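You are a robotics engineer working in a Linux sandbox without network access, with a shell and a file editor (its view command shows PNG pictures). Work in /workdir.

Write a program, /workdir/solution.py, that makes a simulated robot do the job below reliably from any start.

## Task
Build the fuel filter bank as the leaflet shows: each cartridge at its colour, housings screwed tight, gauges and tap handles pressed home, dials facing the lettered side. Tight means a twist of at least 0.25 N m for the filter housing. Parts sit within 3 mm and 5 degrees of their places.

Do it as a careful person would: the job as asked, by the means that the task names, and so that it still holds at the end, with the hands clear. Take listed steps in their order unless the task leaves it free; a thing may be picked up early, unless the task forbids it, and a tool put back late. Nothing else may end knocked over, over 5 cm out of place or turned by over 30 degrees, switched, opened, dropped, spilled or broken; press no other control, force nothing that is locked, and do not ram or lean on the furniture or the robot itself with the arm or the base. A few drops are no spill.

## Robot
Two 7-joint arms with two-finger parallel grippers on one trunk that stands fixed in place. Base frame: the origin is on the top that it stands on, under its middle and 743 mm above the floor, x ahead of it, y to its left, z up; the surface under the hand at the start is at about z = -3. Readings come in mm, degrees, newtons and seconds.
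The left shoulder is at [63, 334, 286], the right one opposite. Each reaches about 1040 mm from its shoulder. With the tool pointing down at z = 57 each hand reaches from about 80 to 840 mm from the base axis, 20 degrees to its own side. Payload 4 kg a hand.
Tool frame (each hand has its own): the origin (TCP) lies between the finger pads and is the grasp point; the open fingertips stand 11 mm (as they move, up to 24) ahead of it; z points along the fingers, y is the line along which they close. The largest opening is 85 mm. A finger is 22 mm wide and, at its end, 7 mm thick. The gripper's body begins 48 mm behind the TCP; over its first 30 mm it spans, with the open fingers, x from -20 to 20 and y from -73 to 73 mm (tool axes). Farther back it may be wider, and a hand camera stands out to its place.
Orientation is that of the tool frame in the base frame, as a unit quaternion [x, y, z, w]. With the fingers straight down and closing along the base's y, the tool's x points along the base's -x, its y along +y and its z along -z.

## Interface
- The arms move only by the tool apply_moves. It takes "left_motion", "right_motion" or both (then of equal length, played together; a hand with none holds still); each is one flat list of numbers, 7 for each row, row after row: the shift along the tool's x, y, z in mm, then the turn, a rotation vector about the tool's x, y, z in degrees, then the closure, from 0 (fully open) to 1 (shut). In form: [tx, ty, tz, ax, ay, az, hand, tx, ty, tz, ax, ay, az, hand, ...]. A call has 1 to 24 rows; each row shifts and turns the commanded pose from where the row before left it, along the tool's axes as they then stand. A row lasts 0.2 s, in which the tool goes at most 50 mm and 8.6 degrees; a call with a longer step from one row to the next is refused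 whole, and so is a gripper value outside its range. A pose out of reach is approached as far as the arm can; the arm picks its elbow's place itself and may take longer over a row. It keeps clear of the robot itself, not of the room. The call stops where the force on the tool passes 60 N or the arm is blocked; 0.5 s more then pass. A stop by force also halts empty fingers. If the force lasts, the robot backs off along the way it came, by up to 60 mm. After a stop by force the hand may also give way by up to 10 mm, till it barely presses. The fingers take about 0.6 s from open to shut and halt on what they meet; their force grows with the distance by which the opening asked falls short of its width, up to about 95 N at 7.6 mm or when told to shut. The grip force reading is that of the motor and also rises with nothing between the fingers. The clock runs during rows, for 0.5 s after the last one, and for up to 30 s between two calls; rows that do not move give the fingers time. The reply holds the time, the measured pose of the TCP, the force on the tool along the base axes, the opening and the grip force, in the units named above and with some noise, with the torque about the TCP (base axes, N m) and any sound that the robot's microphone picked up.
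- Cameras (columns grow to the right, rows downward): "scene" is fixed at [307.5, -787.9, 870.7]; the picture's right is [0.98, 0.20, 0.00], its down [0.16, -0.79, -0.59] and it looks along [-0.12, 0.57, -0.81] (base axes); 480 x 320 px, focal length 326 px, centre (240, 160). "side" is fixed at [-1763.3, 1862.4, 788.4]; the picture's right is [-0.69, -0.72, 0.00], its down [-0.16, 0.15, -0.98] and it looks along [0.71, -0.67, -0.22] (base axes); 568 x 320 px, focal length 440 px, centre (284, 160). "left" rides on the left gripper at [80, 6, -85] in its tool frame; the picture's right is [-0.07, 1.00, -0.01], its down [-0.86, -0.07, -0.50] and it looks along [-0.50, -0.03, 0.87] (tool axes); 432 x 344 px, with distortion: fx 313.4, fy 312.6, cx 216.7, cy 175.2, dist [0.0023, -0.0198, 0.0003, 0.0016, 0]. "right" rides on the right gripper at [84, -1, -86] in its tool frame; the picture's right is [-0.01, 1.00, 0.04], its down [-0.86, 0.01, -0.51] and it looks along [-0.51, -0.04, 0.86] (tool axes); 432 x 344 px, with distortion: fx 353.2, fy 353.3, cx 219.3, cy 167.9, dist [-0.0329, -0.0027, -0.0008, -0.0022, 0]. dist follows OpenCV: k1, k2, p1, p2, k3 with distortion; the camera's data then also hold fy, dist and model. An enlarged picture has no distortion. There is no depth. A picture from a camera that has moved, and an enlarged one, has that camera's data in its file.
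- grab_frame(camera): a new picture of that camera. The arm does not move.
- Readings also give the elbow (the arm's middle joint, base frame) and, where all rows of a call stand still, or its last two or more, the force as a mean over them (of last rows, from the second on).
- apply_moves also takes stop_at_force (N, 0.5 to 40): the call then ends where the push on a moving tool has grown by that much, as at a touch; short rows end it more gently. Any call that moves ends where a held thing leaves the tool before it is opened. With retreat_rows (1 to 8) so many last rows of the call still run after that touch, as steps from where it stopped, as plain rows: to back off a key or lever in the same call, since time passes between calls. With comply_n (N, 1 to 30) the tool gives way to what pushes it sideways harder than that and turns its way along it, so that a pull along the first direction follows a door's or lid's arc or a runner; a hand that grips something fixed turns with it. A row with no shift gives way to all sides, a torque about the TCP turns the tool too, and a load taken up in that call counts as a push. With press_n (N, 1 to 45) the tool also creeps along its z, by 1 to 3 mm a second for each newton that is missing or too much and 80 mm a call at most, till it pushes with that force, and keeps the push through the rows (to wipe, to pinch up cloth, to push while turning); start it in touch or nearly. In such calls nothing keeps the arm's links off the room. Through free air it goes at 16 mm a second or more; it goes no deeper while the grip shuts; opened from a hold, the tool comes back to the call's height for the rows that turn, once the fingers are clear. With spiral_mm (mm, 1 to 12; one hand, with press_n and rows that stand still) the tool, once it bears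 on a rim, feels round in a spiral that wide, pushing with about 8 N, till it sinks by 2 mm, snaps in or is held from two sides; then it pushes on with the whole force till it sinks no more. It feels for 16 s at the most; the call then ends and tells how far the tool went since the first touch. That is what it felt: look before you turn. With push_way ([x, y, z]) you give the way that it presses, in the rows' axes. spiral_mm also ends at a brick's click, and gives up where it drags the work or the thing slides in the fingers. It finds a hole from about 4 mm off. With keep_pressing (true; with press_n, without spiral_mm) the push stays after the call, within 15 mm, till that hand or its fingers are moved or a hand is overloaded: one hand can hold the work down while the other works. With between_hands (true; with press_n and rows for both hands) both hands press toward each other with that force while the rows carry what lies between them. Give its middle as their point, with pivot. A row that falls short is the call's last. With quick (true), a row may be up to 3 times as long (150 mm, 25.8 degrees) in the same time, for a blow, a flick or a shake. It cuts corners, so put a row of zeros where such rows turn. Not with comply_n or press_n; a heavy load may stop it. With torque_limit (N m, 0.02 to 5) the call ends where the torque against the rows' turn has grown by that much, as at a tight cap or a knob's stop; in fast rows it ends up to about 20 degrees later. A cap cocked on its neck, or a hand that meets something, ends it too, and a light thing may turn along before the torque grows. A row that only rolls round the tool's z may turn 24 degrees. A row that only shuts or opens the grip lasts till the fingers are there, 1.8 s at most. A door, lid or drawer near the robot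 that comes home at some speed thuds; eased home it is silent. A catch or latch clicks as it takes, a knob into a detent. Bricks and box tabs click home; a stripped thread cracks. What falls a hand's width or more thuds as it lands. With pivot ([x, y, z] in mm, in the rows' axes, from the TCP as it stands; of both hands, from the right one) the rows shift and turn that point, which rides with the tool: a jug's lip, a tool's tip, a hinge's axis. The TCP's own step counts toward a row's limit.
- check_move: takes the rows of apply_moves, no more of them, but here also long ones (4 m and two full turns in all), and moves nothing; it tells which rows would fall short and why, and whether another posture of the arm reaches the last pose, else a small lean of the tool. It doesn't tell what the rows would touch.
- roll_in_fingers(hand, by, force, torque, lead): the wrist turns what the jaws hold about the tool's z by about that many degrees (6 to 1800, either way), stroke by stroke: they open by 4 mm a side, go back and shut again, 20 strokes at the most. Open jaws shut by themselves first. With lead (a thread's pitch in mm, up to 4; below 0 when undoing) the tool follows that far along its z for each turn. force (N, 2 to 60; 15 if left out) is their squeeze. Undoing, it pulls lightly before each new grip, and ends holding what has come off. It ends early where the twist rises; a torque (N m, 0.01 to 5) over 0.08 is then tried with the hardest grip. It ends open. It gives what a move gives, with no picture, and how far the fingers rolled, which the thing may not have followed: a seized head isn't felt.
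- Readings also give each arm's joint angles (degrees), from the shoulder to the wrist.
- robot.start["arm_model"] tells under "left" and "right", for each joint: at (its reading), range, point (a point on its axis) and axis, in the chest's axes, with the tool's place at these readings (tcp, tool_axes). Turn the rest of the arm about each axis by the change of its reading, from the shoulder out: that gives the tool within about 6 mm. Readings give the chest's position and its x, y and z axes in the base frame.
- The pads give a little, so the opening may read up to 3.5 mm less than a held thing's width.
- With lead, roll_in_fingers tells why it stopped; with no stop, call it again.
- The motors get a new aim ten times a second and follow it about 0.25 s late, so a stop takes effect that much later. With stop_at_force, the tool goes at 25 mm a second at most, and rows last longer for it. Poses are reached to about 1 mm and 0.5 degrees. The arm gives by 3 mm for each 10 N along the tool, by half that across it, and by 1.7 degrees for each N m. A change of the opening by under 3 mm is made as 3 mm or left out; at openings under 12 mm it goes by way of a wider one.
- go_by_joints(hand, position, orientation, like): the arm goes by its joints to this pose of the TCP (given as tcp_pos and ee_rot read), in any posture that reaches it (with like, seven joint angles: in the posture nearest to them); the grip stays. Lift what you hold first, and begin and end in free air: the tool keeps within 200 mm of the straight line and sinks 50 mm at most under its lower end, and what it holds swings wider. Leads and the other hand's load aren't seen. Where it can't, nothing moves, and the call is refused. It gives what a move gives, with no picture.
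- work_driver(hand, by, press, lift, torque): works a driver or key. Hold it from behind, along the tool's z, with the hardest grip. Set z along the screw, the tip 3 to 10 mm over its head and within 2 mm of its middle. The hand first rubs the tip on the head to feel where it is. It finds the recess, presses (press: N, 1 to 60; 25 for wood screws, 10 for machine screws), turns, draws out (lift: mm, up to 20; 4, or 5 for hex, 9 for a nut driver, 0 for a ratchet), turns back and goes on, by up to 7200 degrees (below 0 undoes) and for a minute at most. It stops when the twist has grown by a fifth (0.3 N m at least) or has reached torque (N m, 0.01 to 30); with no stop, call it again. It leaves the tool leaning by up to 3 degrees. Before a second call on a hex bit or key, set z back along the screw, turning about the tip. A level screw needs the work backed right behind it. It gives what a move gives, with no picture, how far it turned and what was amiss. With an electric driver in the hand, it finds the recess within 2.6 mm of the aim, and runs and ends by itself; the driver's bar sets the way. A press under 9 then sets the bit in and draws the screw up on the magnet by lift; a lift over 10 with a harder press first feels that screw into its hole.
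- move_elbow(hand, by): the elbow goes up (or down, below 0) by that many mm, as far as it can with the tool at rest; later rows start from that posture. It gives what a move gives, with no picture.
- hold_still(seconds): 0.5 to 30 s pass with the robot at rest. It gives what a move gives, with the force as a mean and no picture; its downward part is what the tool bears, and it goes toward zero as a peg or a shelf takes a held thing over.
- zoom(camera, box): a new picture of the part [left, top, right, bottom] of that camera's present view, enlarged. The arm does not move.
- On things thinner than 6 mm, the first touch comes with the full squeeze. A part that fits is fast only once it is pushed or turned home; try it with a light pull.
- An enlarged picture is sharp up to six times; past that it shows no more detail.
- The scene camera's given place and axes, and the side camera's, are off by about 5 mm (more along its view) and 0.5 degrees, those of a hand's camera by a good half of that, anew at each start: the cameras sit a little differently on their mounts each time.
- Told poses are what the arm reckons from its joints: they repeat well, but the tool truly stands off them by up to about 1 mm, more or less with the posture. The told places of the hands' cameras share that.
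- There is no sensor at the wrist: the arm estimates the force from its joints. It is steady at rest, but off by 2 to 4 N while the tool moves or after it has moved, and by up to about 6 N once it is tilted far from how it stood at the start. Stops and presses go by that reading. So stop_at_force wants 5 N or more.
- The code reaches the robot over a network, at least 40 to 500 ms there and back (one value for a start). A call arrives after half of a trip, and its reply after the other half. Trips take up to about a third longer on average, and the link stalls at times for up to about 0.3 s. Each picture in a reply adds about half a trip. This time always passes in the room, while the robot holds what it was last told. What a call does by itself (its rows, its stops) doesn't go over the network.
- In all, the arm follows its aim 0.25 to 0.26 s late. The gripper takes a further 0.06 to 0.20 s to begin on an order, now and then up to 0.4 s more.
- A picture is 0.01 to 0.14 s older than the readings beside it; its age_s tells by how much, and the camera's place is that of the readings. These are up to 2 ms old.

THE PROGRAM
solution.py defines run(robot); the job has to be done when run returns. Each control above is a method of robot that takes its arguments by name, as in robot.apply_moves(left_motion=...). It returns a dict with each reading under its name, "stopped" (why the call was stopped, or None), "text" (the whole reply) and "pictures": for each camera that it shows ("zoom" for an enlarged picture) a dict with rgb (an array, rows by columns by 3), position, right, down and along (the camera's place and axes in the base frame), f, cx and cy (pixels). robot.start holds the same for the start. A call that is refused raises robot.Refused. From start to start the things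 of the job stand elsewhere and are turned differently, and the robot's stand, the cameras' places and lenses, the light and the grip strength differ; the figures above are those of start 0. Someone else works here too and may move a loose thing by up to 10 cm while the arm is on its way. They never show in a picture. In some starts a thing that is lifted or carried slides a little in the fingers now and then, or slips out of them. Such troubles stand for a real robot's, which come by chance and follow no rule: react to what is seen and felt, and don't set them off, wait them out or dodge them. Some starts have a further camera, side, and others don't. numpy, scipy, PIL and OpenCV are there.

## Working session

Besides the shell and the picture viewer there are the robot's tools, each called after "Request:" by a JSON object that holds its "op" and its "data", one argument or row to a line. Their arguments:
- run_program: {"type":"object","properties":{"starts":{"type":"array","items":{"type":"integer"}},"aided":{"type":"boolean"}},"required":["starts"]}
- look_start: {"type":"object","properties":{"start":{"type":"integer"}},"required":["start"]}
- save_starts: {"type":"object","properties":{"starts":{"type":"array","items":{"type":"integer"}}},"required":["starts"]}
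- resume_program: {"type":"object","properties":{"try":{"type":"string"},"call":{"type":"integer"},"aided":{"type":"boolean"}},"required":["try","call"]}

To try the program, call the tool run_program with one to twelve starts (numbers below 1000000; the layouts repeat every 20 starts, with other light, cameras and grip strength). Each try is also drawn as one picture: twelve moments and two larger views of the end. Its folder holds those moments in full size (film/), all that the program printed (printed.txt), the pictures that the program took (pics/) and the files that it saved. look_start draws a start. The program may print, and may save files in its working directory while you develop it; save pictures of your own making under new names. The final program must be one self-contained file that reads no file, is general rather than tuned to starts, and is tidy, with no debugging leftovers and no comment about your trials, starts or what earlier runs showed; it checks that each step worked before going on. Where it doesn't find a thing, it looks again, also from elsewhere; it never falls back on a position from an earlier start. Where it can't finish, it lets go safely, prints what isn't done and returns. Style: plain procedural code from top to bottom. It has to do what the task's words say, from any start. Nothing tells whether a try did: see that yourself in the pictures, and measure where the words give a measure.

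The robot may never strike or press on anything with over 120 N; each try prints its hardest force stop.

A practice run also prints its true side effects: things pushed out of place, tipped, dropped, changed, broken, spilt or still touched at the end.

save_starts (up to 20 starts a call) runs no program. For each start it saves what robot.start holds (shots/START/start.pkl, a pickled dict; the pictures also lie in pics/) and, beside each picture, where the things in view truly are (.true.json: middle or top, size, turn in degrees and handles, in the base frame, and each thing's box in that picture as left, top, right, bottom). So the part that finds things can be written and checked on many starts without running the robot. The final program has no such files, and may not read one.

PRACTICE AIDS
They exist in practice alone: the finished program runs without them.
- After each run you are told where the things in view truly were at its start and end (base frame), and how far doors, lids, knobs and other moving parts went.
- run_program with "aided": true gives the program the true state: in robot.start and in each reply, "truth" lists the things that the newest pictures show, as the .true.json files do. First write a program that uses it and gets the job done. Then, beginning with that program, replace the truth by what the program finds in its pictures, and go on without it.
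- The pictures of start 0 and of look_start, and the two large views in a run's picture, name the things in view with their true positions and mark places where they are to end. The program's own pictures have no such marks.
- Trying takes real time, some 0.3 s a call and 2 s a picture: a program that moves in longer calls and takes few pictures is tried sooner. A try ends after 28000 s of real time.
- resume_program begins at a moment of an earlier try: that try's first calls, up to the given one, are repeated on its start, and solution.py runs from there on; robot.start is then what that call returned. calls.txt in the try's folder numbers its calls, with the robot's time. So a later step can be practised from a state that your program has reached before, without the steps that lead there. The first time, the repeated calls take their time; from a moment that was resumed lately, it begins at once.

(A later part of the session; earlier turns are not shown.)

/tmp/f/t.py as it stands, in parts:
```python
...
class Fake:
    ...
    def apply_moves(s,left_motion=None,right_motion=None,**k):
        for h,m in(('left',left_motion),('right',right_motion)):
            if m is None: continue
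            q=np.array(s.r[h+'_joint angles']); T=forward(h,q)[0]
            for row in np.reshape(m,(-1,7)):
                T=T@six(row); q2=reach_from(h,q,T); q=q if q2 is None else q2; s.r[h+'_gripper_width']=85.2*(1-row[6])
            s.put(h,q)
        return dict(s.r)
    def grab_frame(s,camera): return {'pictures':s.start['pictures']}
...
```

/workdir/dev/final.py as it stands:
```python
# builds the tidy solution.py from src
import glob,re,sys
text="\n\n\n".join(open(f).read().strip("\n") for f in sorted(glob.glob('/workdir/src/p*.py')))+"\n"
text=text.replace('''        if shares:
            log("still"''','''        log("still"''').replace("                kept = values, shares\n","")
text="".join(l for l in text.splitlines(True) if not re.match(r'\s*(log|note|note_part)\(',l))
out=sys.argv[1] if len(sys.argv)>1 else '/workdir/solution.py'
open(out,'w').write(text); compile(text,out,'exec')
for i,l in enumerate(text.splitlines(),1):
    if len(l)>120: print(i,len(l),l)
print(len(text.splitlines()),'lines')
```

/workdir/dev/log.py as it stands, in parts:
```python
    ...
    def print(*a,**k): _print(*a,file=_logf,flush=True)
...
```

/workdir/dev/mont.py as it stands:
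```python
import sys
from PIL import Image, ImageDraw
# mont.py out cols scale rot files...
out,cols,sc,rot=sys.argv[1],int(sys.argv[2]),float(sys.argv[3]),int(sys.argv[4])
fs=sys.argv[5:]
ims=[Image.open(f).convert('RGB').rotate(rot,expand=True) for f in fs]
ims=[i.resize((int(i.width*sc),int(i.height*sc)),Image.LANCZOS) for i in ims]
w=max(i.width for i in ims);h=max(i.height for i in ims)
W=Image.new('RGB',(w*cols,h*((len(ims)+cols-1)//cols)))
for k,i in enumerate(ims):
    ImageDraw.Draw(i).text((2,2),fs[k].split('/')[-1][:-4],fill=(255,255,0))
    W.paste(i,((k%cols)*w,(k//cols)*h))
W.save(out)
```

```bash
cd /workdir; ls runs/042_start124 runs/042_start124/film; ls runs/042_start124/pics | tr '\n' ' '; head -c 600 runs/042_start124/calls.txt
```

```text
runs/042_start124:
calls.txt
film
film.png
pics
printed.txt
solution.py

runs/042_start124/film:
00_0s.png
01_53s.png
02_104s.png
03_165s.png
04_245s.png
05_350s.png
06_434s.png
07_598s.png
08_739s.png
09_1019s.png
10_1193s.png
11_1410s.png
000_left.json 000_left.png 000_right.json 000_right.png 000_scene.json 000_scene.png 000_side.json 000_side.png 002_left.json 002_left.png 003_zoom.json 003_zoom.png 004_zoom.json 004_zoom.png 007_right.json 007_right.png 008_zoom.json 008_zoom.png 009_zoom.json 009_zoom.png 014_right.json 014_right.png 018_right.json 018_right.png 021_right.json 021_right.png 025_left.json 025_left.png 029_left.json 029_left.png 032_left.json 032_left.png 036_left.json 036_left.png 039_left.json 039_left.png 043_left.json 043_left.png 047_right.json 047_right.png 050_right.json 050_right.png 054_right.json 054_right.png 059_left.json 059_left.png 063_left.json 063_left.png 066_left.json 066_left.png 071_left.json 071_left.png 072_zoom.json 072_zoom.png 073_zoom.json 073_zoom.png 077_left.json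 077_left.png 078_zoom.json 078_zoom.png 079_zoom.json 079_zoom.png 087_right.json 087_right.png 088_zoom.json 088_zoom.png 089_zoom.json 089_zoom.png 094_right.json 094_right.png 095_zoom.json 095_zoom.png 096_zoom.json 096_zoom.png 100_zoom.json 100_zoom.png 103_zoom.json 103_zoom.png 106_zoom.json 106_zoom.png 110_zoom.json 110_zoom.png 113_zoom.json 113_zoom.png 117_zoom.json 117_zoom.png 120_zoom.json 120_zoom.png 125_zoom.json 125_zoom.png 133_right.json 133_right.png 134_zoom.json 134_zoom.png 149_zoom.json 149_zoom.png 152_zoom.json 152_zoom.png 155_zoom.json 155_zoom.png 165_zoom.json 165_zoom.png 167_zoom.json 167_zoom.png 185_zoom.json 185_zoom.png 192_right.json 192_right.png 193_zoom.json 193_zoom.png 207_zoom.json 207_zoom.png 211_zoom.json 211_zoom.png 222_zoom.json 222_zoom.png 224_zoom.json 224_zoom.png 230_right.json 230_right.png 231_zoom.json 231_zoom.png 239_left.json 239_left.png 240_zoom.json 240_zoom.png 257_right.json 257_right.png 258_zoom.json 258_zoom.png 275_left.json 275_left.png 276_zoom.json 276_zoom.png 284_right.json 284_right.png 285_zoom.json 285_zoom.png 296_zoom.json 296_zoom.png 299_zoom.json 299_zoom.png 313_zoom.json 313_zoom.png 315_zoom.json 315_zoom.png 331_zoom.json 331_zoom.png 338_left.json 338_left.png 339_zoom.json 339_zoom.png 348_zoom.json 348_zoom.png 351_zoom.json 351_zoom.png 361_zoom.json 361_zoom.png 366_right.json 366_right.png 367_zoom.json 367_zoom.png 376_zoom.json 376_zoom.png 380_zoom.json 380_zoom.png 395_zoom.json 395_zoom.png 400_right.json 400_right.png 401_zoom.json 401_zoom.png 409_zoom.json 409_zoom.png 412_zoom.json 412_zoom.png 425_zoom.json 425_zoom.png 429_left.json 429_left.png 430_zoom.json 430_zoom.png 438_zoom.json 438_zoom.png 443_zoom.json 443_zoom.png 454_zoom.json 454_zoom.png 459_left.json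 459_left.png 460_zoom.json 460_zoom.png 470_zoom.json 470_zoom.png 474_zoom.json 474_zoom.png 484_zoom.json 484_zoom.png 489_left.json 489_left.png 490_zoom.json 490_zoom.png 498_zoom.json 498_zoom.png 501_zoom.json 501_zoom.png 514_zoom.json 514_zoom.png 518_zoom.json 518_zoom.png 522_zoom.json 522_zoom.png 531_zoom.json 531_zoom.png 536_zoom.json 536_zoom.png 539_zoom.json 539_zoom.png 548_zoom.json 548_zoom.png 552_zoom.json 552_zoom.png 555_zoom.json 555_zoom.png 563_zoom.json 563_zoom.png 568_zoom.json 568_zoom.png 571_zoom.json 571_zoom.png 579_zoom.json 579_zoom.png 583_zoom.json 583_zoom.png 586_zoom.json 586_zoom.png 595_zoom.json 595_zoom.png 599_zoom.json 599_zoom.png 602_zoom.json 602_zoom.png 605_zoom.json 605_zoom.png 608_zoom.json 608_zoom.png 611_right.json 611_right.png 615_right.json 615_right.png 618_zoom.json 618_zoom.png 621_zoom.json 621_zoom.png 624_zoom.json 624_zoom.png 627_zoom.json 627_zoom.png 630_zoom.json 630_zoom.png 633_zoom.json 633_zoom.png 636_zoom.json 636_zoom.png 639_zoom.json 639_zoom.png 645_zoom.json 645_zoom.png 649_zoom.json 649_zoom.png 655_zoom.json 655_zoom.png 658_zoom.json 658_zoom.png 664_zoom.json 664_zoom.png 667_zoom.json 667_zoom.png 674_zoom.json 674_zoom.png 677_zoom.json 677_zoom.png 680_right.json 680_right.png 683_right.json 683_right.png 686_right.json 686_right.png 689_right.json 689_right.png 693_right.json 693_right.png 696_right.json 696_right.png 699_right.json 699_right.png 702_right.json 702_right.png 705_right.json 705_right.png 708_right.json 708_right.png 712_right.json 712_right.png 716_left.json 716_left.png 719_left.json 719_left.png 722_left.json 722_left.png 727_left.json 727_left.png 730_left.json 730_left.png 733_left.json 733_left.png 736_left.json 736_left.png 739_left.json 739_left.png 742_left.json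 742_left.png 745_left.json 745_left.png 748_left.json 748_left.png 752_zoom.json 752_zoom.png 755_zoom.json 755_zoom.png 758_zoom.json 758_zoom.png 761_zoom.json 761_zoom.png 764_zoom.json 764_zoom.png 767_zoom.json 767_zoom.png 770_zoom.json 770_zoom.png 773_zoom.json 773_zoom.png 776_zoom.json 776_zoom.png 779_zoom.json 779_zoom.png 782_zoom.json 782_zoom.png 1 0.8 s apply_moves
2 1.0 s grab_frame
3 1.2 s zoom
4 1.5 s zoom
5 12.5 s apply_moves
6 12.6 s grab_frame
7 12.9 s zoom
8 13.2 s zoom
9 25.6 s go_by_joints
10 29.1 s go_by_joints
11 30.4 s hold_still
12 30.5 s grab_frame
13 33.1 s go_by_joints
14 34.2 s hold_still
15 34.4 s grab_frame
16 36.5 s go_by_joints
17 37.7 s hold_still
18 37.8 s grab_frame
19 40.6 s go_by_joints
20 41.8 s hold_still
21 42.0 s grab_frame
22 44.7 s go_by_joints
23 45.9 s hold_still
24 46.0 s grab_frame
25 48.1 s go_by_joints
26 49.3 s hold_still
27 49.4 s grab_frame
28 53.1 s go_by_joints
29 54.3 s hold_still
30 54.5 s 
```

View /workdir/runs/042_start124/film.png

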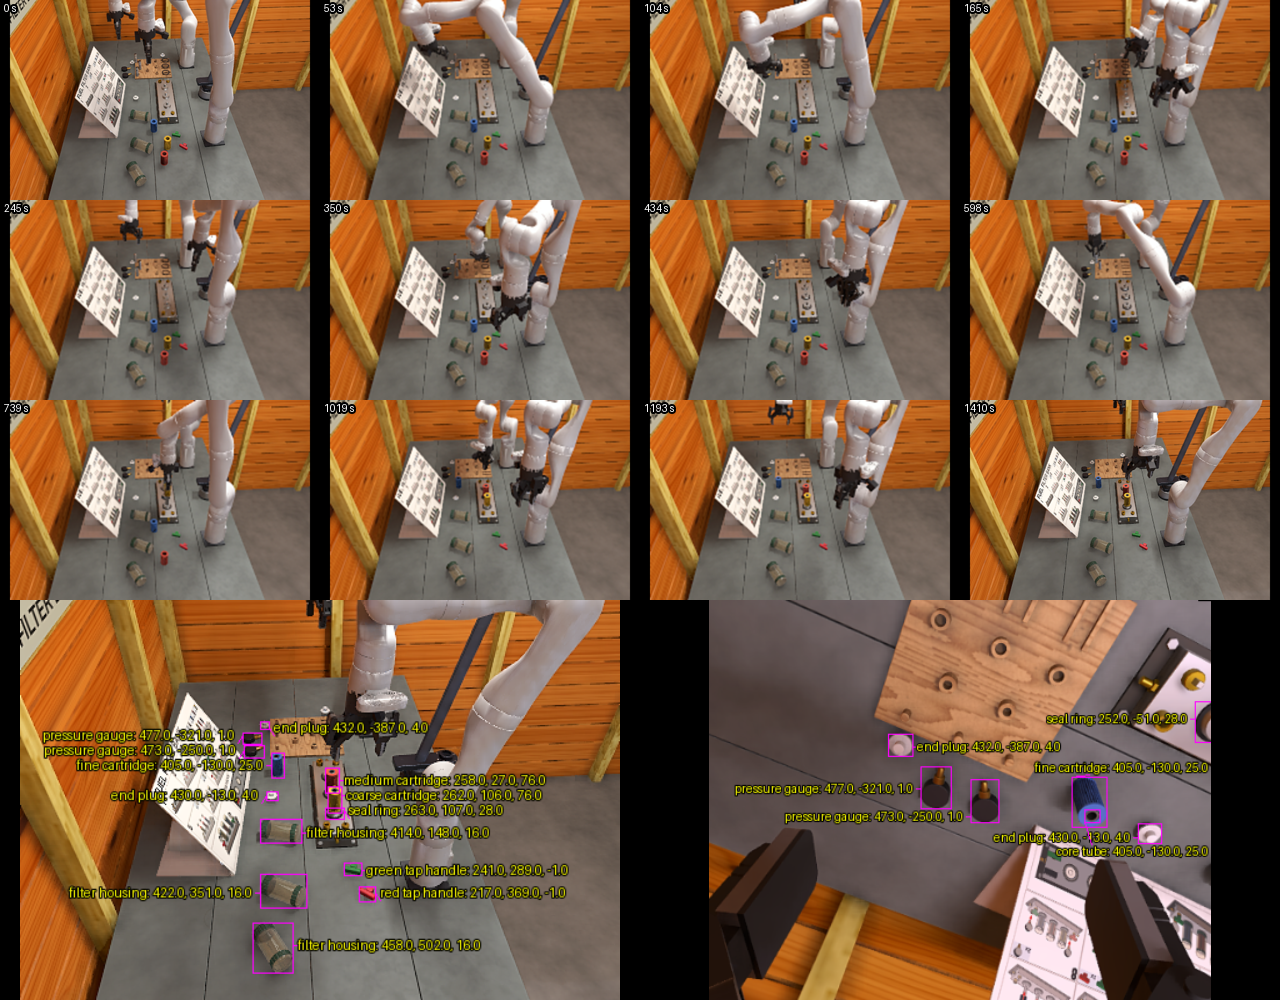

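```bash
cd /workdir && awk '$2>740 && $2<960' runs/042_start124/calls.txt | awk '{printf "%s:%s:%s ", $1,$2,substr($4,1,5)}'; echo; cat runs/042_start124/pics/586_zoom.json; python3 dev/mont.py v/m.png 4 0.6 0 runs/042_start124/pics/{539,548,552,555,563,568,571,579,583,586,595,599}_zoom.png
```

```text
406:740.3:apply 407:741.5:hold_ 408:743.7:apply 409:748.8:apply 410:749.9:hold_ 411:751.4:apply 412:753.0:apply 413:754.2:hold_ 414:754.3:zoom 415:755.9:apply 416:760.0:go_by 417:761.1:apply 418:762.2:hold_ 419:762.4:grab_ 420:762.7:zoom 421:764.7:apply 422:766.7:apply 423:767.6:apply 424:768.7:hold_ 425:769.6:apply 426:770.7:hold_ 427:772.0:apply 428:774.0:apply 429:775.2:hold_ 430:775.3:zoom 431:780.0:go_by 432:781.1:hold_ 433:781.3:zoom 434:783.6:apply 435:784.5:apply 436:785.6:hold_ 437:787.9:apply 438:792.9:apply 439:794.1:hold_ 440:795.2:apply 441:796.6:apply 442:797.9:hold_ 443:798.0:zoom 444:799.6:apply 445:802.3:go_by 446:803.5:apply 447:804.7:hold_ 448:804.8:grab_ 449:805.2:zoom 450:807.2:apply 451:809.1:apply 452:809.9:apply 453:811.0:hold_ 454:812.3:apply 455:814.4:apply 456:815.5:hold_ 457:815.7:zoom 458:818.7:go_by 459:819.9:hold_ 460:820.0:zoom 461:822.3:apply 462:823.1:apply 463:824.3:hold_ 464:826.5:apply 465:827.8:apply 466:828.9:hold_ 467:830.5:apply 468:831.6:hold_ 469:833.5:apply 470:834.7:apply 471:835.9:hold_ 472:836.0:zoom 473:839.1:go_by 474:840.4:apply 475:841.5:hold_ 476:841.7:zoom 477:844.7:go_by 478:845.6:go_by 479:846.8:hold_ 480:846.9:zoom 481:848.3:hold_ 482:858.7:go_by 483:860.2:go_by 484:861.7:apply 485:862.9:apply 486:864.5:apply 487:865.7:hold_ 488:865.8:zoom 489:869.2:go_by 490:872.1:go_by 491:884.5:go_by 492:885.6:hold_ 493:885.7:zoom 494:901.7:go_by 495:902.8:hold_ 496:903.0:zoom 497:905.1:apply 498:914.8:go_by 499:915.9:hold_ 500:918.4:apply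 501:920.9:apply 502:922.3:apply 503:923.5:hold_ 504:923.6:zoom 505:925.9:go_by 506:927.6:apply 507:928.7:hold_ 508:928.9:zoom 509:930.8:go_by 510:932.0:hold_ 511:932.1:zoom 512:933.9:apply 513:941.0:go_by 514:942.1:hold_ 515:944.6:apply 516:947.0:apply 517:948.4:apply 518:949.7:hold_ 519:949.8:zoom 
{"position": [250.4, 67.6, 370.6], "right": [0.8821, 0.4361, -0.1778], "down": [0.4709, -0.8176, 0.3312], "along": [-0.001, -0.376, -0.9267], "f": 1919.4, "cx": 226.6, "cy": 162.8, "age_s": 0.108}
```

View /workdir/v/m.png

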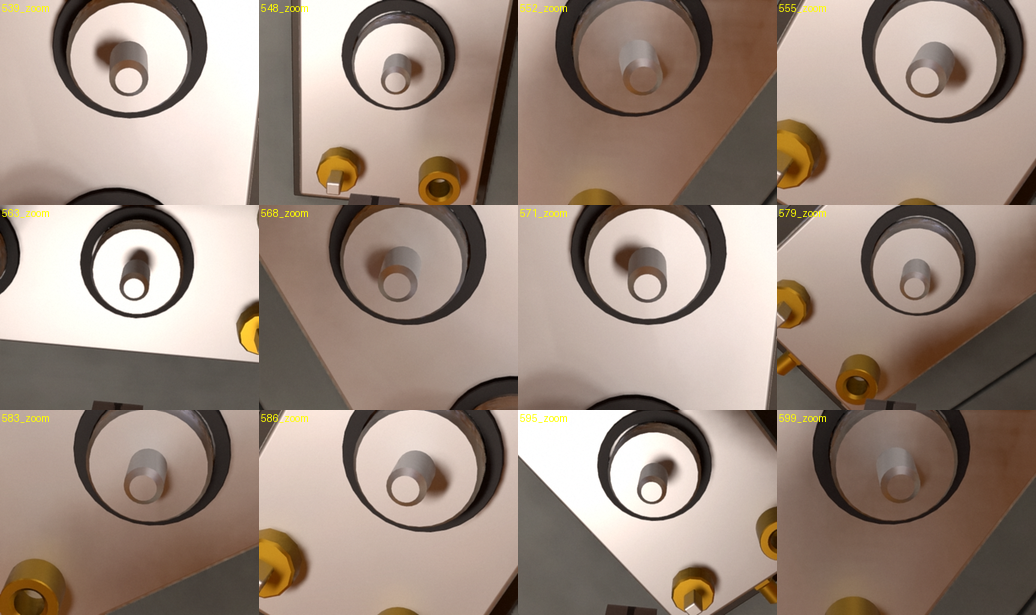

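```bash
cd /workdir && python3 dev/mont.py v/m.png 4 0.7 0 runs/042_start124/pics/{412,425,490,498,501,514,518,522}_zoom.png; sed -n 160,224p src/p3_move.py
```

```text
def play(hand, steps, **options):
    """Plays rows of shift and turn with the grip as it was last set."""
    rows = [float(value) for step in steps for value in (*step, W["closure"][hand])]
    return call("apply_moves", **{hand + "_motion": rows}, **options)


def set_opening(hand, width):
    closure = float(np.clip(1 - width / FULL_OPENING, 0, 1))
    if abs(closure - W["closure"][hand]) > 0.01:
        W["closure"][hand] = closure
        play(hand, [STILL])


def glide(hand, pose, pace=30.0, spin=7.0, **options):
    """Moves the tool straight, by at most pace mm and spin degrees a row. Tells why it was stopped, if it was."""
    start = W["aim"][hand]
    count = int(max(norm(pose[:3, 3] - start[:3, 3]) / pace, norm(turn_of(inv(start) @ pose)) / spin)) + 1
    way = [blend(start, pose, share) for share in np.linspace(0, 1, count + 1)]
    steps = [np.r_[(inv(a) @ b)[:3, 3], turn_of(inv(a) @ b)] for a, b in zip(way, way[1:])]
    for first in range(0, count, 24):
        stopped = play(hand, steps[first:first + 24], **options)["stopped"]
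        if stopped:
            break
    W["aim"][hand] = tool(hand) if stopped else pose
    return stopped


def glide_freely(hand, pose, pace=30.0, within=2.0):
    """Moves the tool through free air, and makes up for what it falls short."""
    for _ in range(3):
        stopped = glide(hand, pose, pace)
        require(not stopped, f"the {hand} arm was stopped ({stopped})")
        if within < 2:
            pause()
        miss = inv(pose) @ tool(hand)
        if max(norm(miss[:3, 3]), norm(turn_of(miss))) < within:
            return
        require(norm(W["now"][hand + "_ft_force"]) < 14, f"the {hand} hand touches something")
        W["aim"][hand] = blend(pose, tool(hand), 1 if norm(miss[:3, 3]) > 2 else 0.7)
    require(norm(miss[:3, 3]) < 3, f"the {hand} hand did not get there")


def settle(hand, pose):
    glide_freely(hand, pose, 15, within=0.6)


def feel_to(hand, pose, pace=5.0):
    """Moves the tool slowly, till it is there or touches something. Tells whether it touched."""
    return bool(glide(hand, pose, pace, stop_at_force=8))


def sunk(hand, depth):
    """The arm's aim, set so far below the height at which the tool stands."""
    return shift(z=tool(hand)[2, 3] - depth - W["aim"][hand][2, 3]) @ W["aim"][hand]


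def press(hand, newtons, **options):
    """Pushes straight down. The arm's aim then lies below the tool by as much as the arm gives."""
    if newtons > 35:
        press(hand, newtons - 20)
    reply = play(hand, [STILL] * 6, press_n=newtons, push_way=(-tool(hand)[2, :3]).tolist(), **options)
    W["aim"][hand] = tool(hand) if reply["stopped"] else sunk(hand, 0.4 * newtons)
```

View /workdir/v/m.png

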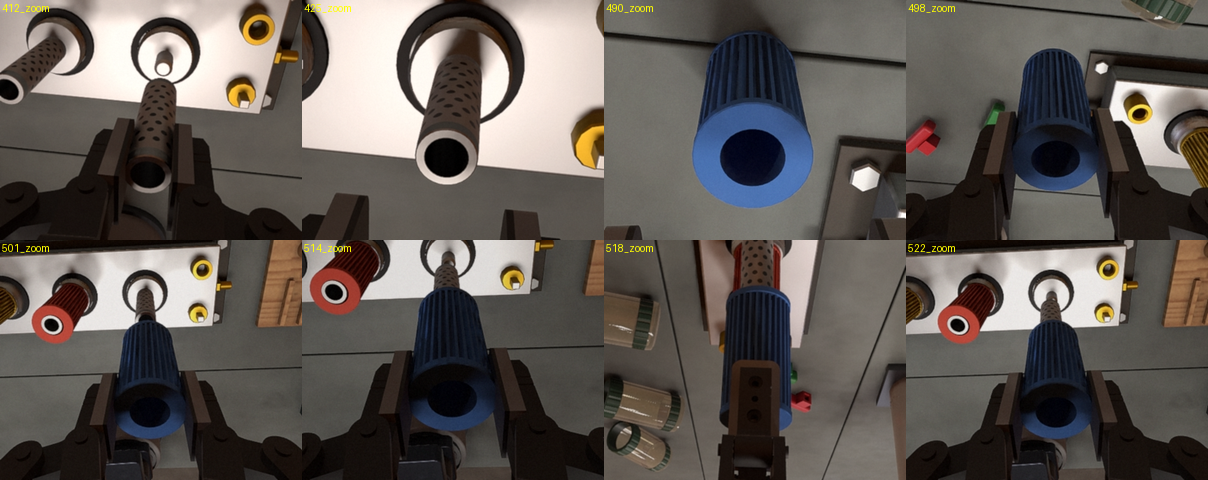

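```bash
cd /workdir && cat > solution.py <<'EOF'
import numpy as np
from scipy.spatial.transform import Rotation as R
def show(tag,r):
    print(tag,r['t'],[(h,r[h+'_tcp_pos'],r[h+'_ft_force'],r[h+'_ft_torque'],r[h+'_gripper_width'],r[h+'_grasp_force']) for h in('left','right') if r[h+'_grasp_force']>3],r.get('stopped'))
def tr(robot,h):
    r=robot.grab_frame(camera=h)
    for t in r.get('truth',[]):
        if ('tube' in t['name'] or 'fine' in t['name'] or 'ring' in t['name']) and t['centre'][1]<-20: print('   ',t['name'],t['centre'],t['tilt'])
def run(robot):
    r=robot.start; show('start',r)
    h=max(('left','right'),key=lambda h:r[h+'_grasp_force'])
    M=R.from_quat(r[h+'_ee_rot']).as_matrix(); print(np.round(M,3))
    tr(robot,h)
    c=1-(32.7*1.04-2.5)/85.2
    for n in (10,14,18,24):
        r=robot.apply_moves(**{h+'_motion':[0,0,0,0,0,0,c]*6},press_n=n,push_way=(-M[2]).tolist()); show(f'press {n}',r); tr(robot,h)
EOF
```

```text
(no output)
```

Request:
{"op": "resume_program", "data": {
  "try": "042_start124",
  "call": 468,
  "aided": true
}}

```text
start 124: the program ran to its end; ended at 840 s after 9 calls; force stops 0; side effects: fb cart2 is still touched; picture: runs/043_start124/film.png
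truly, at the start (base frame, mm): seal ring middle [219.0, -234.0, 11.0], turned -111.0 degrees; core tube middle [407.0, -232.0, 35.0], turned -11.0 degrees; coarse cartridge middle [299.0, 360.0, 25.0], turned -145.0 degrees; seal ring middle [210.0, -306.0, 11.0], turned 103.0 degrees; core tube middle [382.0, -304.0, 35.0], turned -143.0 degrees; medium cartridge middle [327.0, 445.0, 25.0], turned -91.0 degrees; end plug middle [430.0, -13.0, 4.0], turned 64.0 degrees; seal ring middle [200.0, -377.0, 11.0], turned 97.0 degrees; core tube middle [407.0, -391.0, 35.0], turned -101.0 degrees; fine cartridge middle [352.0, 241.0, 25.0], turned -35.0 degrees; end plug middle [432.0, -387.0, 4.0], turned -93.0 degrees; filter housing middle [458.0, 502.0, 16.0], turned 114.0 degrees; filter housing middle [422.0, 351.0, 16.0], turned 147.0 degrees; filter housing middle [414.0, 148.0, 16.0], turned 160.0 degrees; pressure gauge middle [473.0, -250.0, 1.0], turned 113.0 degrees; red tap handle middle [217.0, 369.0, -1.0], turned 137.0 degrees
truly, at the end (base frame, mm): seal ring middle [263.0, 107.0, 28.0], turned -46.0 degrees; core tube middle [262.0, 107.0, 76.0], turned 68.0 degrees; coarse cartridge middle [262.0, 106.0, 76.0], turned -147.0 degrees; end plug middle [210.0, -451.0, 4.0], turned -70.0 degrees; seal ring middle [257.0, 28.0, 28.0], turned -150.0 degrees; core tube middle [258.0, 28.0, 76.0], turned -30.0 degrees; medium cartridge middle [258.0, 27.0, 76.0], turned -99.0 degrees; end plug middle [430.0, -13.0, 4.0], turned 64.0 degrees; seal ring middle [252.0, -51.0, 28.0], turned -113.0 degrees; core tube middle [253.0, -52.0, 76.0], turned 32.0 degrees; fine cartridge middle [252.0, -53.0, 104.0], turned -40.0 degrees; end plug middle [432.0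, -387.0, 4.0], turned -92.0 degrees; filter housing middle [458.0, 502.0, 16.0], turned 114.0 degrees; filter housing middle [422.0, 351.0, 16.0], turned 147.0 degrees; filter housing middle [414.0, 148.0, 16.0], turned 160.0 degrees; pressure gauge middle [473.0, -250.0, 1.0], turned 113.0 degrees
start 831.6 [('left', [253.2, -52.8, 174.6], [0.6, -1.8, -0.5], [0.29, 0.23, 0.09], 33.1, 17.5)] None
[[ 0.998 -0.062 -0.004]
 [-0.062 -0.998 -0.006]
 [-0.004  0.006 -1.   ]]
    seal ring [252.0, -51.0, 28.0] 0
    core tube [253.0, -51.0, 76.0] 0
    fine cartridge [252.0, -52.0, 137.0] 0
press 10 833.7 [('left', [252.8, -52.5, 174.0], [0.4, -0.9, 8.7], [0.34, 0.21, 0.1], 33.1, 16.9)] None
    seal ring [252.0, -51.0, 28.0] 0
    core tube [253.0, -51.0, 76.0] 1
    fine cartridge [252.0, -52.0, 137.0] 1
press 14 835.8 [('left', [251.8, -53.0, 170.0], [-0.6, -0.1, 10.6], [0.5, 0.13, 0.06], 33.1, 16.7)] None
    seal ring [252.0, -51.0, 28.0] 0
    core tube [253.0, -51.0, 76.0] 0
    fine cartridge [252.0, -52.0, 131.0] 3
press 18 837.9 [('left', [252.1, -52.0, 138.7], [0.2, -0.9, 0.2], [0.26, 0.23, 0.07], 33.1, 16.8)] None
    seal ring [252.0, -51.0, 28.0] 0
    core tube [253.0, -52.0, 76.0] 1
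    fine cartridge [251.0, -52.0, 105.0] 2
press 24 840.0 [('left', [253.6, -52.7, 124.1], [0.7, -0.2, 12.4], [0.47, 0.11, 0.02], 33.1, 17.4)] None
    seal ring [252.0, -51.0, 28.0] 0
    core tube [253.0, -52.0, 76.0] 0
    fine cartridge [252.0, -53.0, 104.0] 3
```

```bash
cd /workdir && python3 dev/final.py
```

```text
2208 lines
```

```bash
cd /workdir && cat > dev/raw.py <<'EOF'
import numpy as np
from scipy.spatial.transform import Rotation as R
h='left'
def show(tag,r):
    print(tag,r['t'],r[h+'_tcp_pos'],r[h+'_ft_force'],r[h+'_ft_torque'],r[h+'_gripper_width'],r[h+'_grasp_force'],r.get('stopped'))
def tr(robot):
    r=robot.grab_frame(camera=h)
    print('     ',[(t['name'][:4],t['centre'],t['tilt'],t['yaw']) for t in r.get('truth',[]) if ('tube' in t['name'] or 'fine' in t['name']) and t['centre'][1]<-20])
c=1-(32.7*1.04-2.5)/85.2
def mv(robot,tag,rows,**k):
    r=robot.apply_moves(left_motion=[float(x) for x in rows],**k); show(tag,r); tr(robot); return r
EOF
cat dev/raw.py - > solution.py <<'EOF'
def run(robot):
    tr(robot)
    o=1-42/85.2; p=1-20/85.2
    mv(robot,'open',[0,0,0,0,0,0,o]*5)
    mv(robot,'up',[0,0,-10,0,0,0,o]*2)
    mv(robot,'shut',[0,0,0,0,0,0,p])
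    mv(robot,'feel',[0,0,2,0,0,0,p]*10,stop_at_force=8)
    for n in (10,14,18): mv(robot,f'press {n}',[0,0,0,0,0,0,p]*6,press_n=n)
EOF
```

```text
(no output)
```

Request:
{"op": "resume_program", "data": {
  "try": "042_start124",
  "call": 468,
  "aided": true
}}

```text
start 124: the program ran to its end; ended at 846 s after 15 calls; force stops 0; side effects: fb cart2 is still touched; picture: runs/044_start124/film.png
truly, at the start (base frame, mm): seal ring middle [219.0, -234.0, 11.0], turned -111.0 degrees; core tube middle [407.0, -232.0, 35.0], turned -11.0 degrees; coarse cartridge middle [299.0, 360.0, 25.0], turned -145.0 degrees; seal ring middle [210.0, -306.0, 11.0], turned 103.0 degrees; core tube middle [382.0, -304.0, 35.0], turned -143.0 degrees; medium cartridge middle [327.0, 445.0, 25.0], turned -91.0 degrees; end plug middle [430.0, -13.0, 4.0], turned 64.0 degrees; seal ring middle [200.0, -377.0, 11.0], turned 97.0 degrees; core tube middle [407.0, -391.0, 35.0], turned -101.0 degrees; fine cartridge middle [352.0, 241.0, 25.0], turned -35.0 degrees; end plug middle [432.0, -387.0, 4.0], turned -93.0 degrees; filter housing middle [458.0, 502.0, 16.0], turned 114.0 degrees; filter housing middle [422.0, 351.0, 16.0], turned 147.0 degrees; filter housing middle [414.0, 148.0, 16.0], turned 160.0 degrees; pressure gauge middle [473.0, -250.0, 1.0], turned 113.0 degrees; red tap handle middle [217.0, 369.0, -1.0], turned 137.0 degrees
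truly, at the end (base frame, mm): seal ring middle [263.0, 107.0, 28.0], turned -46.0 degrees; coarse cartridge middle [262.0, 106.0, 76.0], turned -147.0 degrees; end plug middle [210.0, -451.0, 4.0], turned -70.0 degrees; seal ring middle [257.0, 28.0, 28.0], turned -150.0 degrees; core tube middle [258.0, 28.0, 76.0], turned -30.0 degrees; medium cartridge middle [258.0, 27.0, 76.0], turned -99.0 degrees; end plug middle [430.0, -13.0, 4.0], turned 64.0 degrees; seal ring middle [252.0, -51.0, 28.0], turned -113.0 degrees; core tube middle [253.0, -52.0, 76.0], turned 40.0 degrees; fine cartridge middle [252.0, -52.0, 76.0], turned -40.0 degrees; end plug middle [432.0, -387.0, 4.0], turned -92.0 degrees; filter housing middle [458.0, 502.0, 16.0], turned 114.0 degrees; filter housing middle [422.0, 351.0, 16.0], turned 147.0 degrees; filter housing middle [414.0, 148.0, 16.0], turned 160.0 degrees; pressure gauge middle [473.0, -250.0, 1.0], turned 113.0 degrees; red tap handle middle [217.0, 369.0, -1.0], turned 137.0 degrees
      [('core', [253.0, -51.0, 76.0], 0, 32.0), ('fine', [252.0, -52.0, 137.0], 0, -40.0)]
open 833.7 [252.0, -52.4, 174.8] [1.0, -2.1, 0.1] [0.24, 0.21, 0.09] 42.8 0.0 None
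      [('core', [253.0, -52.0, 76.0], 0, 40.0), ('fine', [252.0, -52.0, 76.0], 0, -40.0)]
up 835.0 [252.5, -51.9, 195.0] [1.2, -0.8, 0.1] [0.17, 0.22, -0.02] 42.8 0.1 None
      [('core', [253.0, -52.0, 76.0], 0, 40.0), ('fine', [252.0, -52.0, 76.0], 0, -40.0)]
shut 836.5 [252.7, -51.9, 195.1] [1.2, -0.7, 0.0] [0.15, 0.22, -0.02] 19.6 0.0 None
      [('core', [253.0, -52.0, 76.0], 0, 40.0), ('fine', [252.0, -52.0, 76.0], 0, -40.0)]
feel 839.3 [252.8, -52.3, 174.7] [0.5, -1.1, 0.2] [0.1, 0.09, -0.11] 19.6 0.1 None
      [('core', [253.0, -52.0, 76.0], 0, 40.0), ('fine', [252.0, -52.0, 76.0], 0, -40.0)]
press 10 841.4 [253.0, -52.7, 154.5] [1.7, -1.3, 1.8] [0.3, 0.14, 0.11] 19.6 0.0 None
      [('core', [253.0, -52.0, 76.0], 0, 40.0), ('fine', [252.0, -52.0, 76.0], 0, -40.0)]
press 14 843.5 [252.7, -52.6, 133.7] [0.3, -0.4, 4.7] [0.37, 0.27, 0.02] 19.6 0.6 None
      [('core', [253.0, -52.0, 76.0], 0, 40.0), ('fine', [252.0, -52.0, 76.0], 0, -40.0)]
press 18 845.6 [252.6, -52.9, 133.6] [-1.5, 2.7, 18.0] [0.61, 0.28, 0.0] 20.3 2.4 None
      [('core', [253.0, -52.0, 76.0], 0, 40.0), ('fine', [252.0, -52.0, 76.0], 0, -40.0)]
```

```bash
cd /workdir && cat dev/raw.py - > solution.py <<'EOF'
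def run(robot):
    tr(robot)
    mv(robot,'spiral',[0,0,0,0,0,0,c]*6,press_n=8,spiral_mm=3)
    mv(robot,'feel',[0,0,2,0,0,0,c]*20,stop_at_force=8)
    mv(robot,'open',[0,0,0,0,0,0,1-42/85.2]*5)
EOF
```

```text
(no output)
```

Request:
{"op": "resume_program", "data": {
  "try": "042_start124",
  "call": 468,
  "aided": true
}}

```text
start 124: the program ran to its end; ended at 846 s after 7 calls; force stops 0; side effects: none; picture: runs/045_start124/film.png
truly, at the start (base frame, mm): seal ring middle [219.0, -234.0, 11.0], turned -111.0 degrees; core tube middle [407.0, -232.0, 35.0], turned -11.0 degrees; coarse cartridge middle [299.0, 360.0, 25.0], turned -145.0 degrees; seal ring middle [210.0, -306.0, 11.0], turned 103.0 degrees; core tube middle [382.0, -304.0, 35.0], turned -143.0 degrees; medium cartridge middle [327.0, 445.0, 25.0], turned -91.0 degrees; end plug middle [430.0, -13.0, 4.0], turned 64.0 degrees; seal ring middle [200.0, -377.0, 11.0], turned 97.0 degrees; core tube middle [407.0, -391.0, 35.0], turned -101.0 degrees; fine cartridge middle [352.0, 241.0, 25.0], turned -35.0 degrees; end plug middle [432.0, -387.0, 4.0], turned -93.0 degrees; filter housing middle [458.0, 502.0, 16.0], turned 114.0 degrees; filter housing middle [422.0, 351.0, 16.0], turned 147.0 degrees; filter housing middle [414.0, 148.0, 16.0], turned 160.0 degrees; pressure gauge middle [473.0, -250.0, 1.0], turned 113.0 degrees; red tap handle middle [217.0, 369.0, -1.0], turned 137.0 degrees
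truly, at the end (base frame, mm): seal ring middle [263.0, 107.0, 28.0], turned -46.0 degrees; coarse cartridge middle [262.0, 106.0, 76.0], turned -147.0 degrees; end plug middle [210.0, -451.0, 4.0], turned -70.0 degrees; seal ring middle [257.0, 28.0, 28.0], turned -150.0 degrees; core tube middle [258.0, 28.0, 76.0], turned -30.0 degrees; medium cartridge middle [258.0, 27.0, 76.0], turned -99.0 degrees; end plug middle [430.0, -13.0, 4.0], turned 64.0 degrees; seal ring middle [252.0, -51.0, 28.0], turned -113.0 degrees; core tube middle [253.0, -51.0, 76.0], turned 32.0 degrees; fine cartridge middle [254.0, -51.0, 76.0], turned -40.0 degrees; end plug middle [432.0, -387.0, 4.0], turned -92.0 degrees; filter housing middle [458.0, 502.0, 16.0], turned 114.0 degrees; filter housing middle [422.0, 351.0, 16.0], turned 147.0 degrees; filter housing middle [414.0, 148.0, 16.0], turned 160.0 degrees; pressure gauge middle [473.0, -250.0, 1.0], turned 113.0 degrees; red tap handle middle [217.0, 369.0, -1.0], turned 137.0 degrees
      [('core', [253.0, -51.0, 76.0], 0, 32.0), ('fine', [252.0, -52.0, 137.0], 0, -40.0)]
spiral 842.3 [254.9, -51.3, 112.3] [1.6, -1.2, 2.1] [0.27, 0.2, 0.0] 33.1 16.2 stopped in row 6 (left hand): it sank and bears again, or is held from two sides; the commanded pose is now the measured one
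      [('core', [253.0, -51.0, 76.0], 0, 32.0), ('fine', [254.0, -51.0, 76.0], 0, -40.0)]
feel 843.8 [254.9, -51.5, 112.3] [1.4, -1.4, 1.6] [0.24, 0.18, -0.01] 33.1 17.2 stopped in row 3 (left hand): the force on the tool changed by as much as was asked; the commanded pose now lies on the row's line, as far along as the tool got
      [('core', [253.0, -51.0, 76.0], 0, 32.0), ('fine', [254.0, -51.0, 76.0], 0, -40.0)]
open 846.0 [254.9, -51.5, 112.3] [1.4, -1.7, 1.4] [0.22, 0.16, -0.01] 42.5 0.1 None
      [('core', [253.0, -51.0, 76.0], 0, 32.0), ('fine', [254.0, -51.0, 76.0], 0, -40.0)]
```

```bash
cd /workdir && python3 dev/final.py
```

```text
2208 lines
```

```bash
cd /workdir && grep -h "lowered cartridge" runs/0[234]*/log.txt | wc -l; grep "lowered cartridge\|pushed cartridge\|lowered tube\|pushed tube" runs/0[234]*/log.txt | tr -d '[]' | awk '$NF>3'; awk '$2>1700' runs/042_start126/calls.txt | awk '{printf "%s:%d:%s ", $1,$2,substr($4,1,2)}'; echo; ls runs/042_start126/pics/*.png | sed 's/.*\///' | sort -n | tail -85 | tr '\n' ' '
```

```text
161
runs/022_start28/log.txt:  LOG lowered cartridge -0.7 -0.5 22. 
runs/022_start28/log.txt:  LOG pushed cartridge -0.1 -0.6 21.4
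runs/023_start27/log.txt:  LOG lowered tube 0.2 0.4 4.5
runs/023_start27/log.txt:  LOG pushed tube 0.2 0.4 4.5
runs/040_start117/log.txt:  LOG lowered cartridge  0.4 -0.3  3.6
runs/040_start117/log.txt:  LOG pushed cartridge  0.4 -0.4  3.6
780:1700:ap 781:1702:go 782:1703:ho 783:1708:ap 784:1711:ap 785:1713:ap 786:1730:go 787:1731:ap 788:1732:ho 789:1732:zo 790:1733:ap 791:1741:go 792:1742:ap 793:1744:ho 794:1744:gr 795:1744:zo 796:1746:ap 797:1748:ap 798:1749:ap 799:1750:ho 800:1751:ap 801:1752:ho 802:1753:ap 803:1755:ho 804:1756:ap 805:1758:ap 806:1760:ho 807:1760:zo 808:1763:go 809:1765:go 810:1770:go 811:1773:ap 812:1774:ap 813:1776:ap 814:1779:go 815:1782:go 816:1786:go 817:1790:go 818:1791:ap 819:1792:ho 820:1792:gr 821:1793:zo 822:1795:ap 823:1797:ap 824:1798:ap 825:1799:ho 826:1801:ap 827:1803:ap 828:1804:ho 829:1804:zo 830:1812:go 831:1813:ho 832:1813:zo 833:1814:ap 834:1819:go 835:1820:ap 836:1821:ho 837:1821:zo 838:1823:ap 839:1825:ap 840:1826:ap 841:1827:ho 842:1828:ap 843:1829:ho 844:1830:ap 845:1831:ho 846:1832:ap 847:1834:ap 848:1835:ap 849:1836:ho 850:1836:zo 851:1840:go 852:1842:ho 853:1851:go 854:1852:ap 855:1853:ho 856:1854:gr 857:1856:go 858:1858:ho 859:1858:gr 860:1861:ap 861:1865:go 862:1869:go 863:1870:ap 864:1871:ho 865:1872:gr 866:1872:zo 867:1878:go 868:1880:ap 869:1881:ho 870:1881:gr 871:1884:go 872:1885:ho 873:1885:gr 874:1889:ap 875:1893:go 876:1894:ap 877:1895:ho 878:1895:gr 879:1896:zo 880:1902:go 881:1903:ap 882:1905:ho 883:1905:gr 884:1908:go 885:1909:ho 886:1909:gr 887:1913:go 888:1914:ho 889:1915:zo 890:1919:go 891:1920:ho 892:1920:zo 893:1923:go 894:1924:ho 895:1924:zo 896:1927:go 897:1928:ho 898:1928:zo 899:1931:go 900:1932:ho 901:1933:zo 902:1935:ap 903:1946:go 904:1947:ap 905:1948:ho 906:1949:gr 907:1949:zo 908:1952:ap 909:1954:ap 910:1955:ap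 911:1956:ho 912:1958:ap 913:1960:ap 914:1961:ho 915:1961:zo 916:1972:go 917:1974:go 918:1975:ho 919:1975:zo 920:1978:ap 921:1980:ho 922:1981:ap 923:1982:ho 924:1982:zo 925:1986:go 926:1989:go 927:1990:ap 928:1991:ho 929:1992:zo 930:1995:go 931:1997:go 932:2001:ho 933:2003:go 934:2013:go 935:2016:ap 936:2017:ap 937:2019:ap 938:2020:ap 939:2022:go 940:2023:ap 941:2024:ho 942:2024:gr 943:2025:zo 944:2028:ap 945:2030:ap 946:2030:ap 947:2032:ho 948:2032:ap 949:2034:ho 950:2035:ap 951:2037:ap 952:2038:ho 953:2038:zo 954:2050:go 955:2052:go 956:2053:ho 957:2053:zo 958:2055:go 959:2057:ho 960:2057:zo 961:2061:go 962:2063:go 963:2065:ho 964:2065:zo 965:2068:go 966:2070:go 967:2074:ho 968:2076:go 969:2084:go 970:2087:ap 971:2088:ap 972:2090:ap 973:2091:ap 974:2099:go 975:2100:ap 976:2102:ho 977:2102:gr 978:2102:zo 979:2110:go 980:2112:ap 981:2113:ho 982:2113:gr 983:2116:go 984:2117:ho 985:2117:gr 986:2121:ap 987:2127:go 988:2128:ap 989:2129:ho 990:2129:gr 991:2130:zo 992:2133:ap 993:2134:ap 994:2135:ap 995:2136:ho 996:2137:ap 997:2139:ho 998:2139:ap 999:2141:ho 1000:2142:ap 1001:2144:ap 1002:2145:ho 1003:2145:zo 1004:2150:go 1005:2151:ho 1006:2152:zo 1007:2155:go 1008:2159:ho 1009:2160:go 1010:2163:ap 1011:2165:ap 1012:2166:ap 1013:2168:ap 1014:2168:go 1015:2170:ap 1016:2171:ho 1017:2171:gr 1018:2171:zo 1019:2174:ap 1020:2176:ap 1021:2177:ap 1022:2178:ho 1023:2179:ap 1024:2181:ap 1025:2182:ho 1026:2183:zo 1027:2187:go 1028:2189:go 1029:2191:ho 1030:2191:zo 1031:2194:ap 1032:2195:ap 1033:2196:ho 1034:2197:ap 1035:2198:ho 1036:2199:ap 1037:2200:ho 1038:2202:ap 1039:2203:ho 1040:2220:ap 1041:2222:ap 1042:2224:ap 1043:2225:ap 1044:2226:ho 1045:2226:zo 1046:2230:go 1047:2233:go 1048:2234:ho 1049:2234:zo 1050:2237:go 1051:2240:go 1052:2245:go 1053:2246:ho 1054:2246:zo 1055:2250:ap 1056:2251:ap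 1057:2252:ho 1058:2253:ap 1059:2254:ho 1060:2255:ap 1061:2257:ho 1062:2258:ap 1063:2259:ho 1064:2259:zo 1065:2263:go 1066:2267:go 1067:2268:ho 1068:2268:zo 1069:2272:go 1070:2274:go 1071:2278:ho 1072:2281:go 1073:2287:go 1074:2290:ap 1075:2292:ap 1076:2293:ap 1077:2295:ap 1078:2296:go 1079:2297:ap 1080:2298:ho 1081:2298:gr 1082:2299:zo 1083:2301:ap 1084:2303:ap 1085:2304:ap 1086:2305:ho 1087:2307:ap 1088:2309:ap 1089:2310:ho 1090:2310:zo 1091:2315:go 1092:2317:go 1093:2318:ho 1094:2319:zo 1095:2322:ap 1096:2324:ho 1097:2325:ap 1098:2326:ho 1099:2326:zo 1100:2331:go 1101:2334:go 1102:2335:ho 1103:2335:zo 1104:2339:go 1105:2341:go 1106:2345:go 1107:2346:ho 1108:2346:zo 1109:2350:ap 1110:2350:ap 1111:2352:ho 1112:2352:ap 1113:2354:ho 1114:2355:ap 1115:2356:ho 1116:2357:ap 1117:2358:ho 1118:2360:ap 1119:2361:ho 1120:2361:zo 1121:2365:go 1122:2368:go 1123:2370:ho 1124:2370:zo 1125:2373:go 1126:2375:go 1127:2379:go 1128:2380:ho 1129:2380:zo 1130:2385:go 1131:2386:ho 1132:2386:zo 1133:2389:ap 1134:2390:ap 1135:2391:ho 1136:2392:ap 1137:2394:ho 1138:2394:ap 1139:2396:ho 1140:2397:ho 1141:2399:go 1142:2403:go 1143:2406:ap 1144:2407:ap 1145:2409:ap 1146:2413:go 1147:2414:go 
652_zoom.png 659_zoom.png 684_left.png 685_zoom.png 693_zoom.png 697_zoom.png 702_zoom.png 711_zoom.png 716_zoom.png 731_zoom.png 740_zoom.png 762_left.png 763_zoom.png 775_zoom.png 779_zoom.png 785_zoom.png 794_zoom.png 799_zoom.png 813_zoom.png 820_zoom.png 842_zoom.png 847_left.png 848_zoom.png 861_zoom.png 874_right.png 875_zoom.png 883_zoom.png 886_zoom.png 891_zoom.png 904_zoom.png 911_left.png 914_left.png 920_left.png 921_zoom.png 925_left.png 928_left.png 933_left.png 934_zoom.png 938_left.png 941_left.png 944_zoom.png 947_zoom.png 950_zoom.png 953_zoom.png 956_zoom.png 961_left.png 962_zoom.png 971_zoom.png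 975_zoom.png 980_zoom.png 985_zoom.png 998_left.png 999_zoom.png 1009_zoom.png 1013_zoom.png 1017_zoom.png 1021_zoom.png 1034_left.png 1035_zoom.png 1039_left.png 1042_left.png 1047_left.png 1048_zoom.png 1060_zoom.png 1063_zoom.png 1075_left.png 1076_zoom.png 1084_zoom.png 1088_zoom.png 1103_zoom.png 1107_zoom.png 1112_zoom.png 1122_zoom.png 1126_zoom.png 1140_left.png 1141_zoom.png 1149_zoom.png 1153_zoom.png 1158_zoom.png 1162_zoom.png 1167_zoom.png 1179_zoom.png 1183_zoom.png 1188_zoom.png 1191_zoom.png 
```

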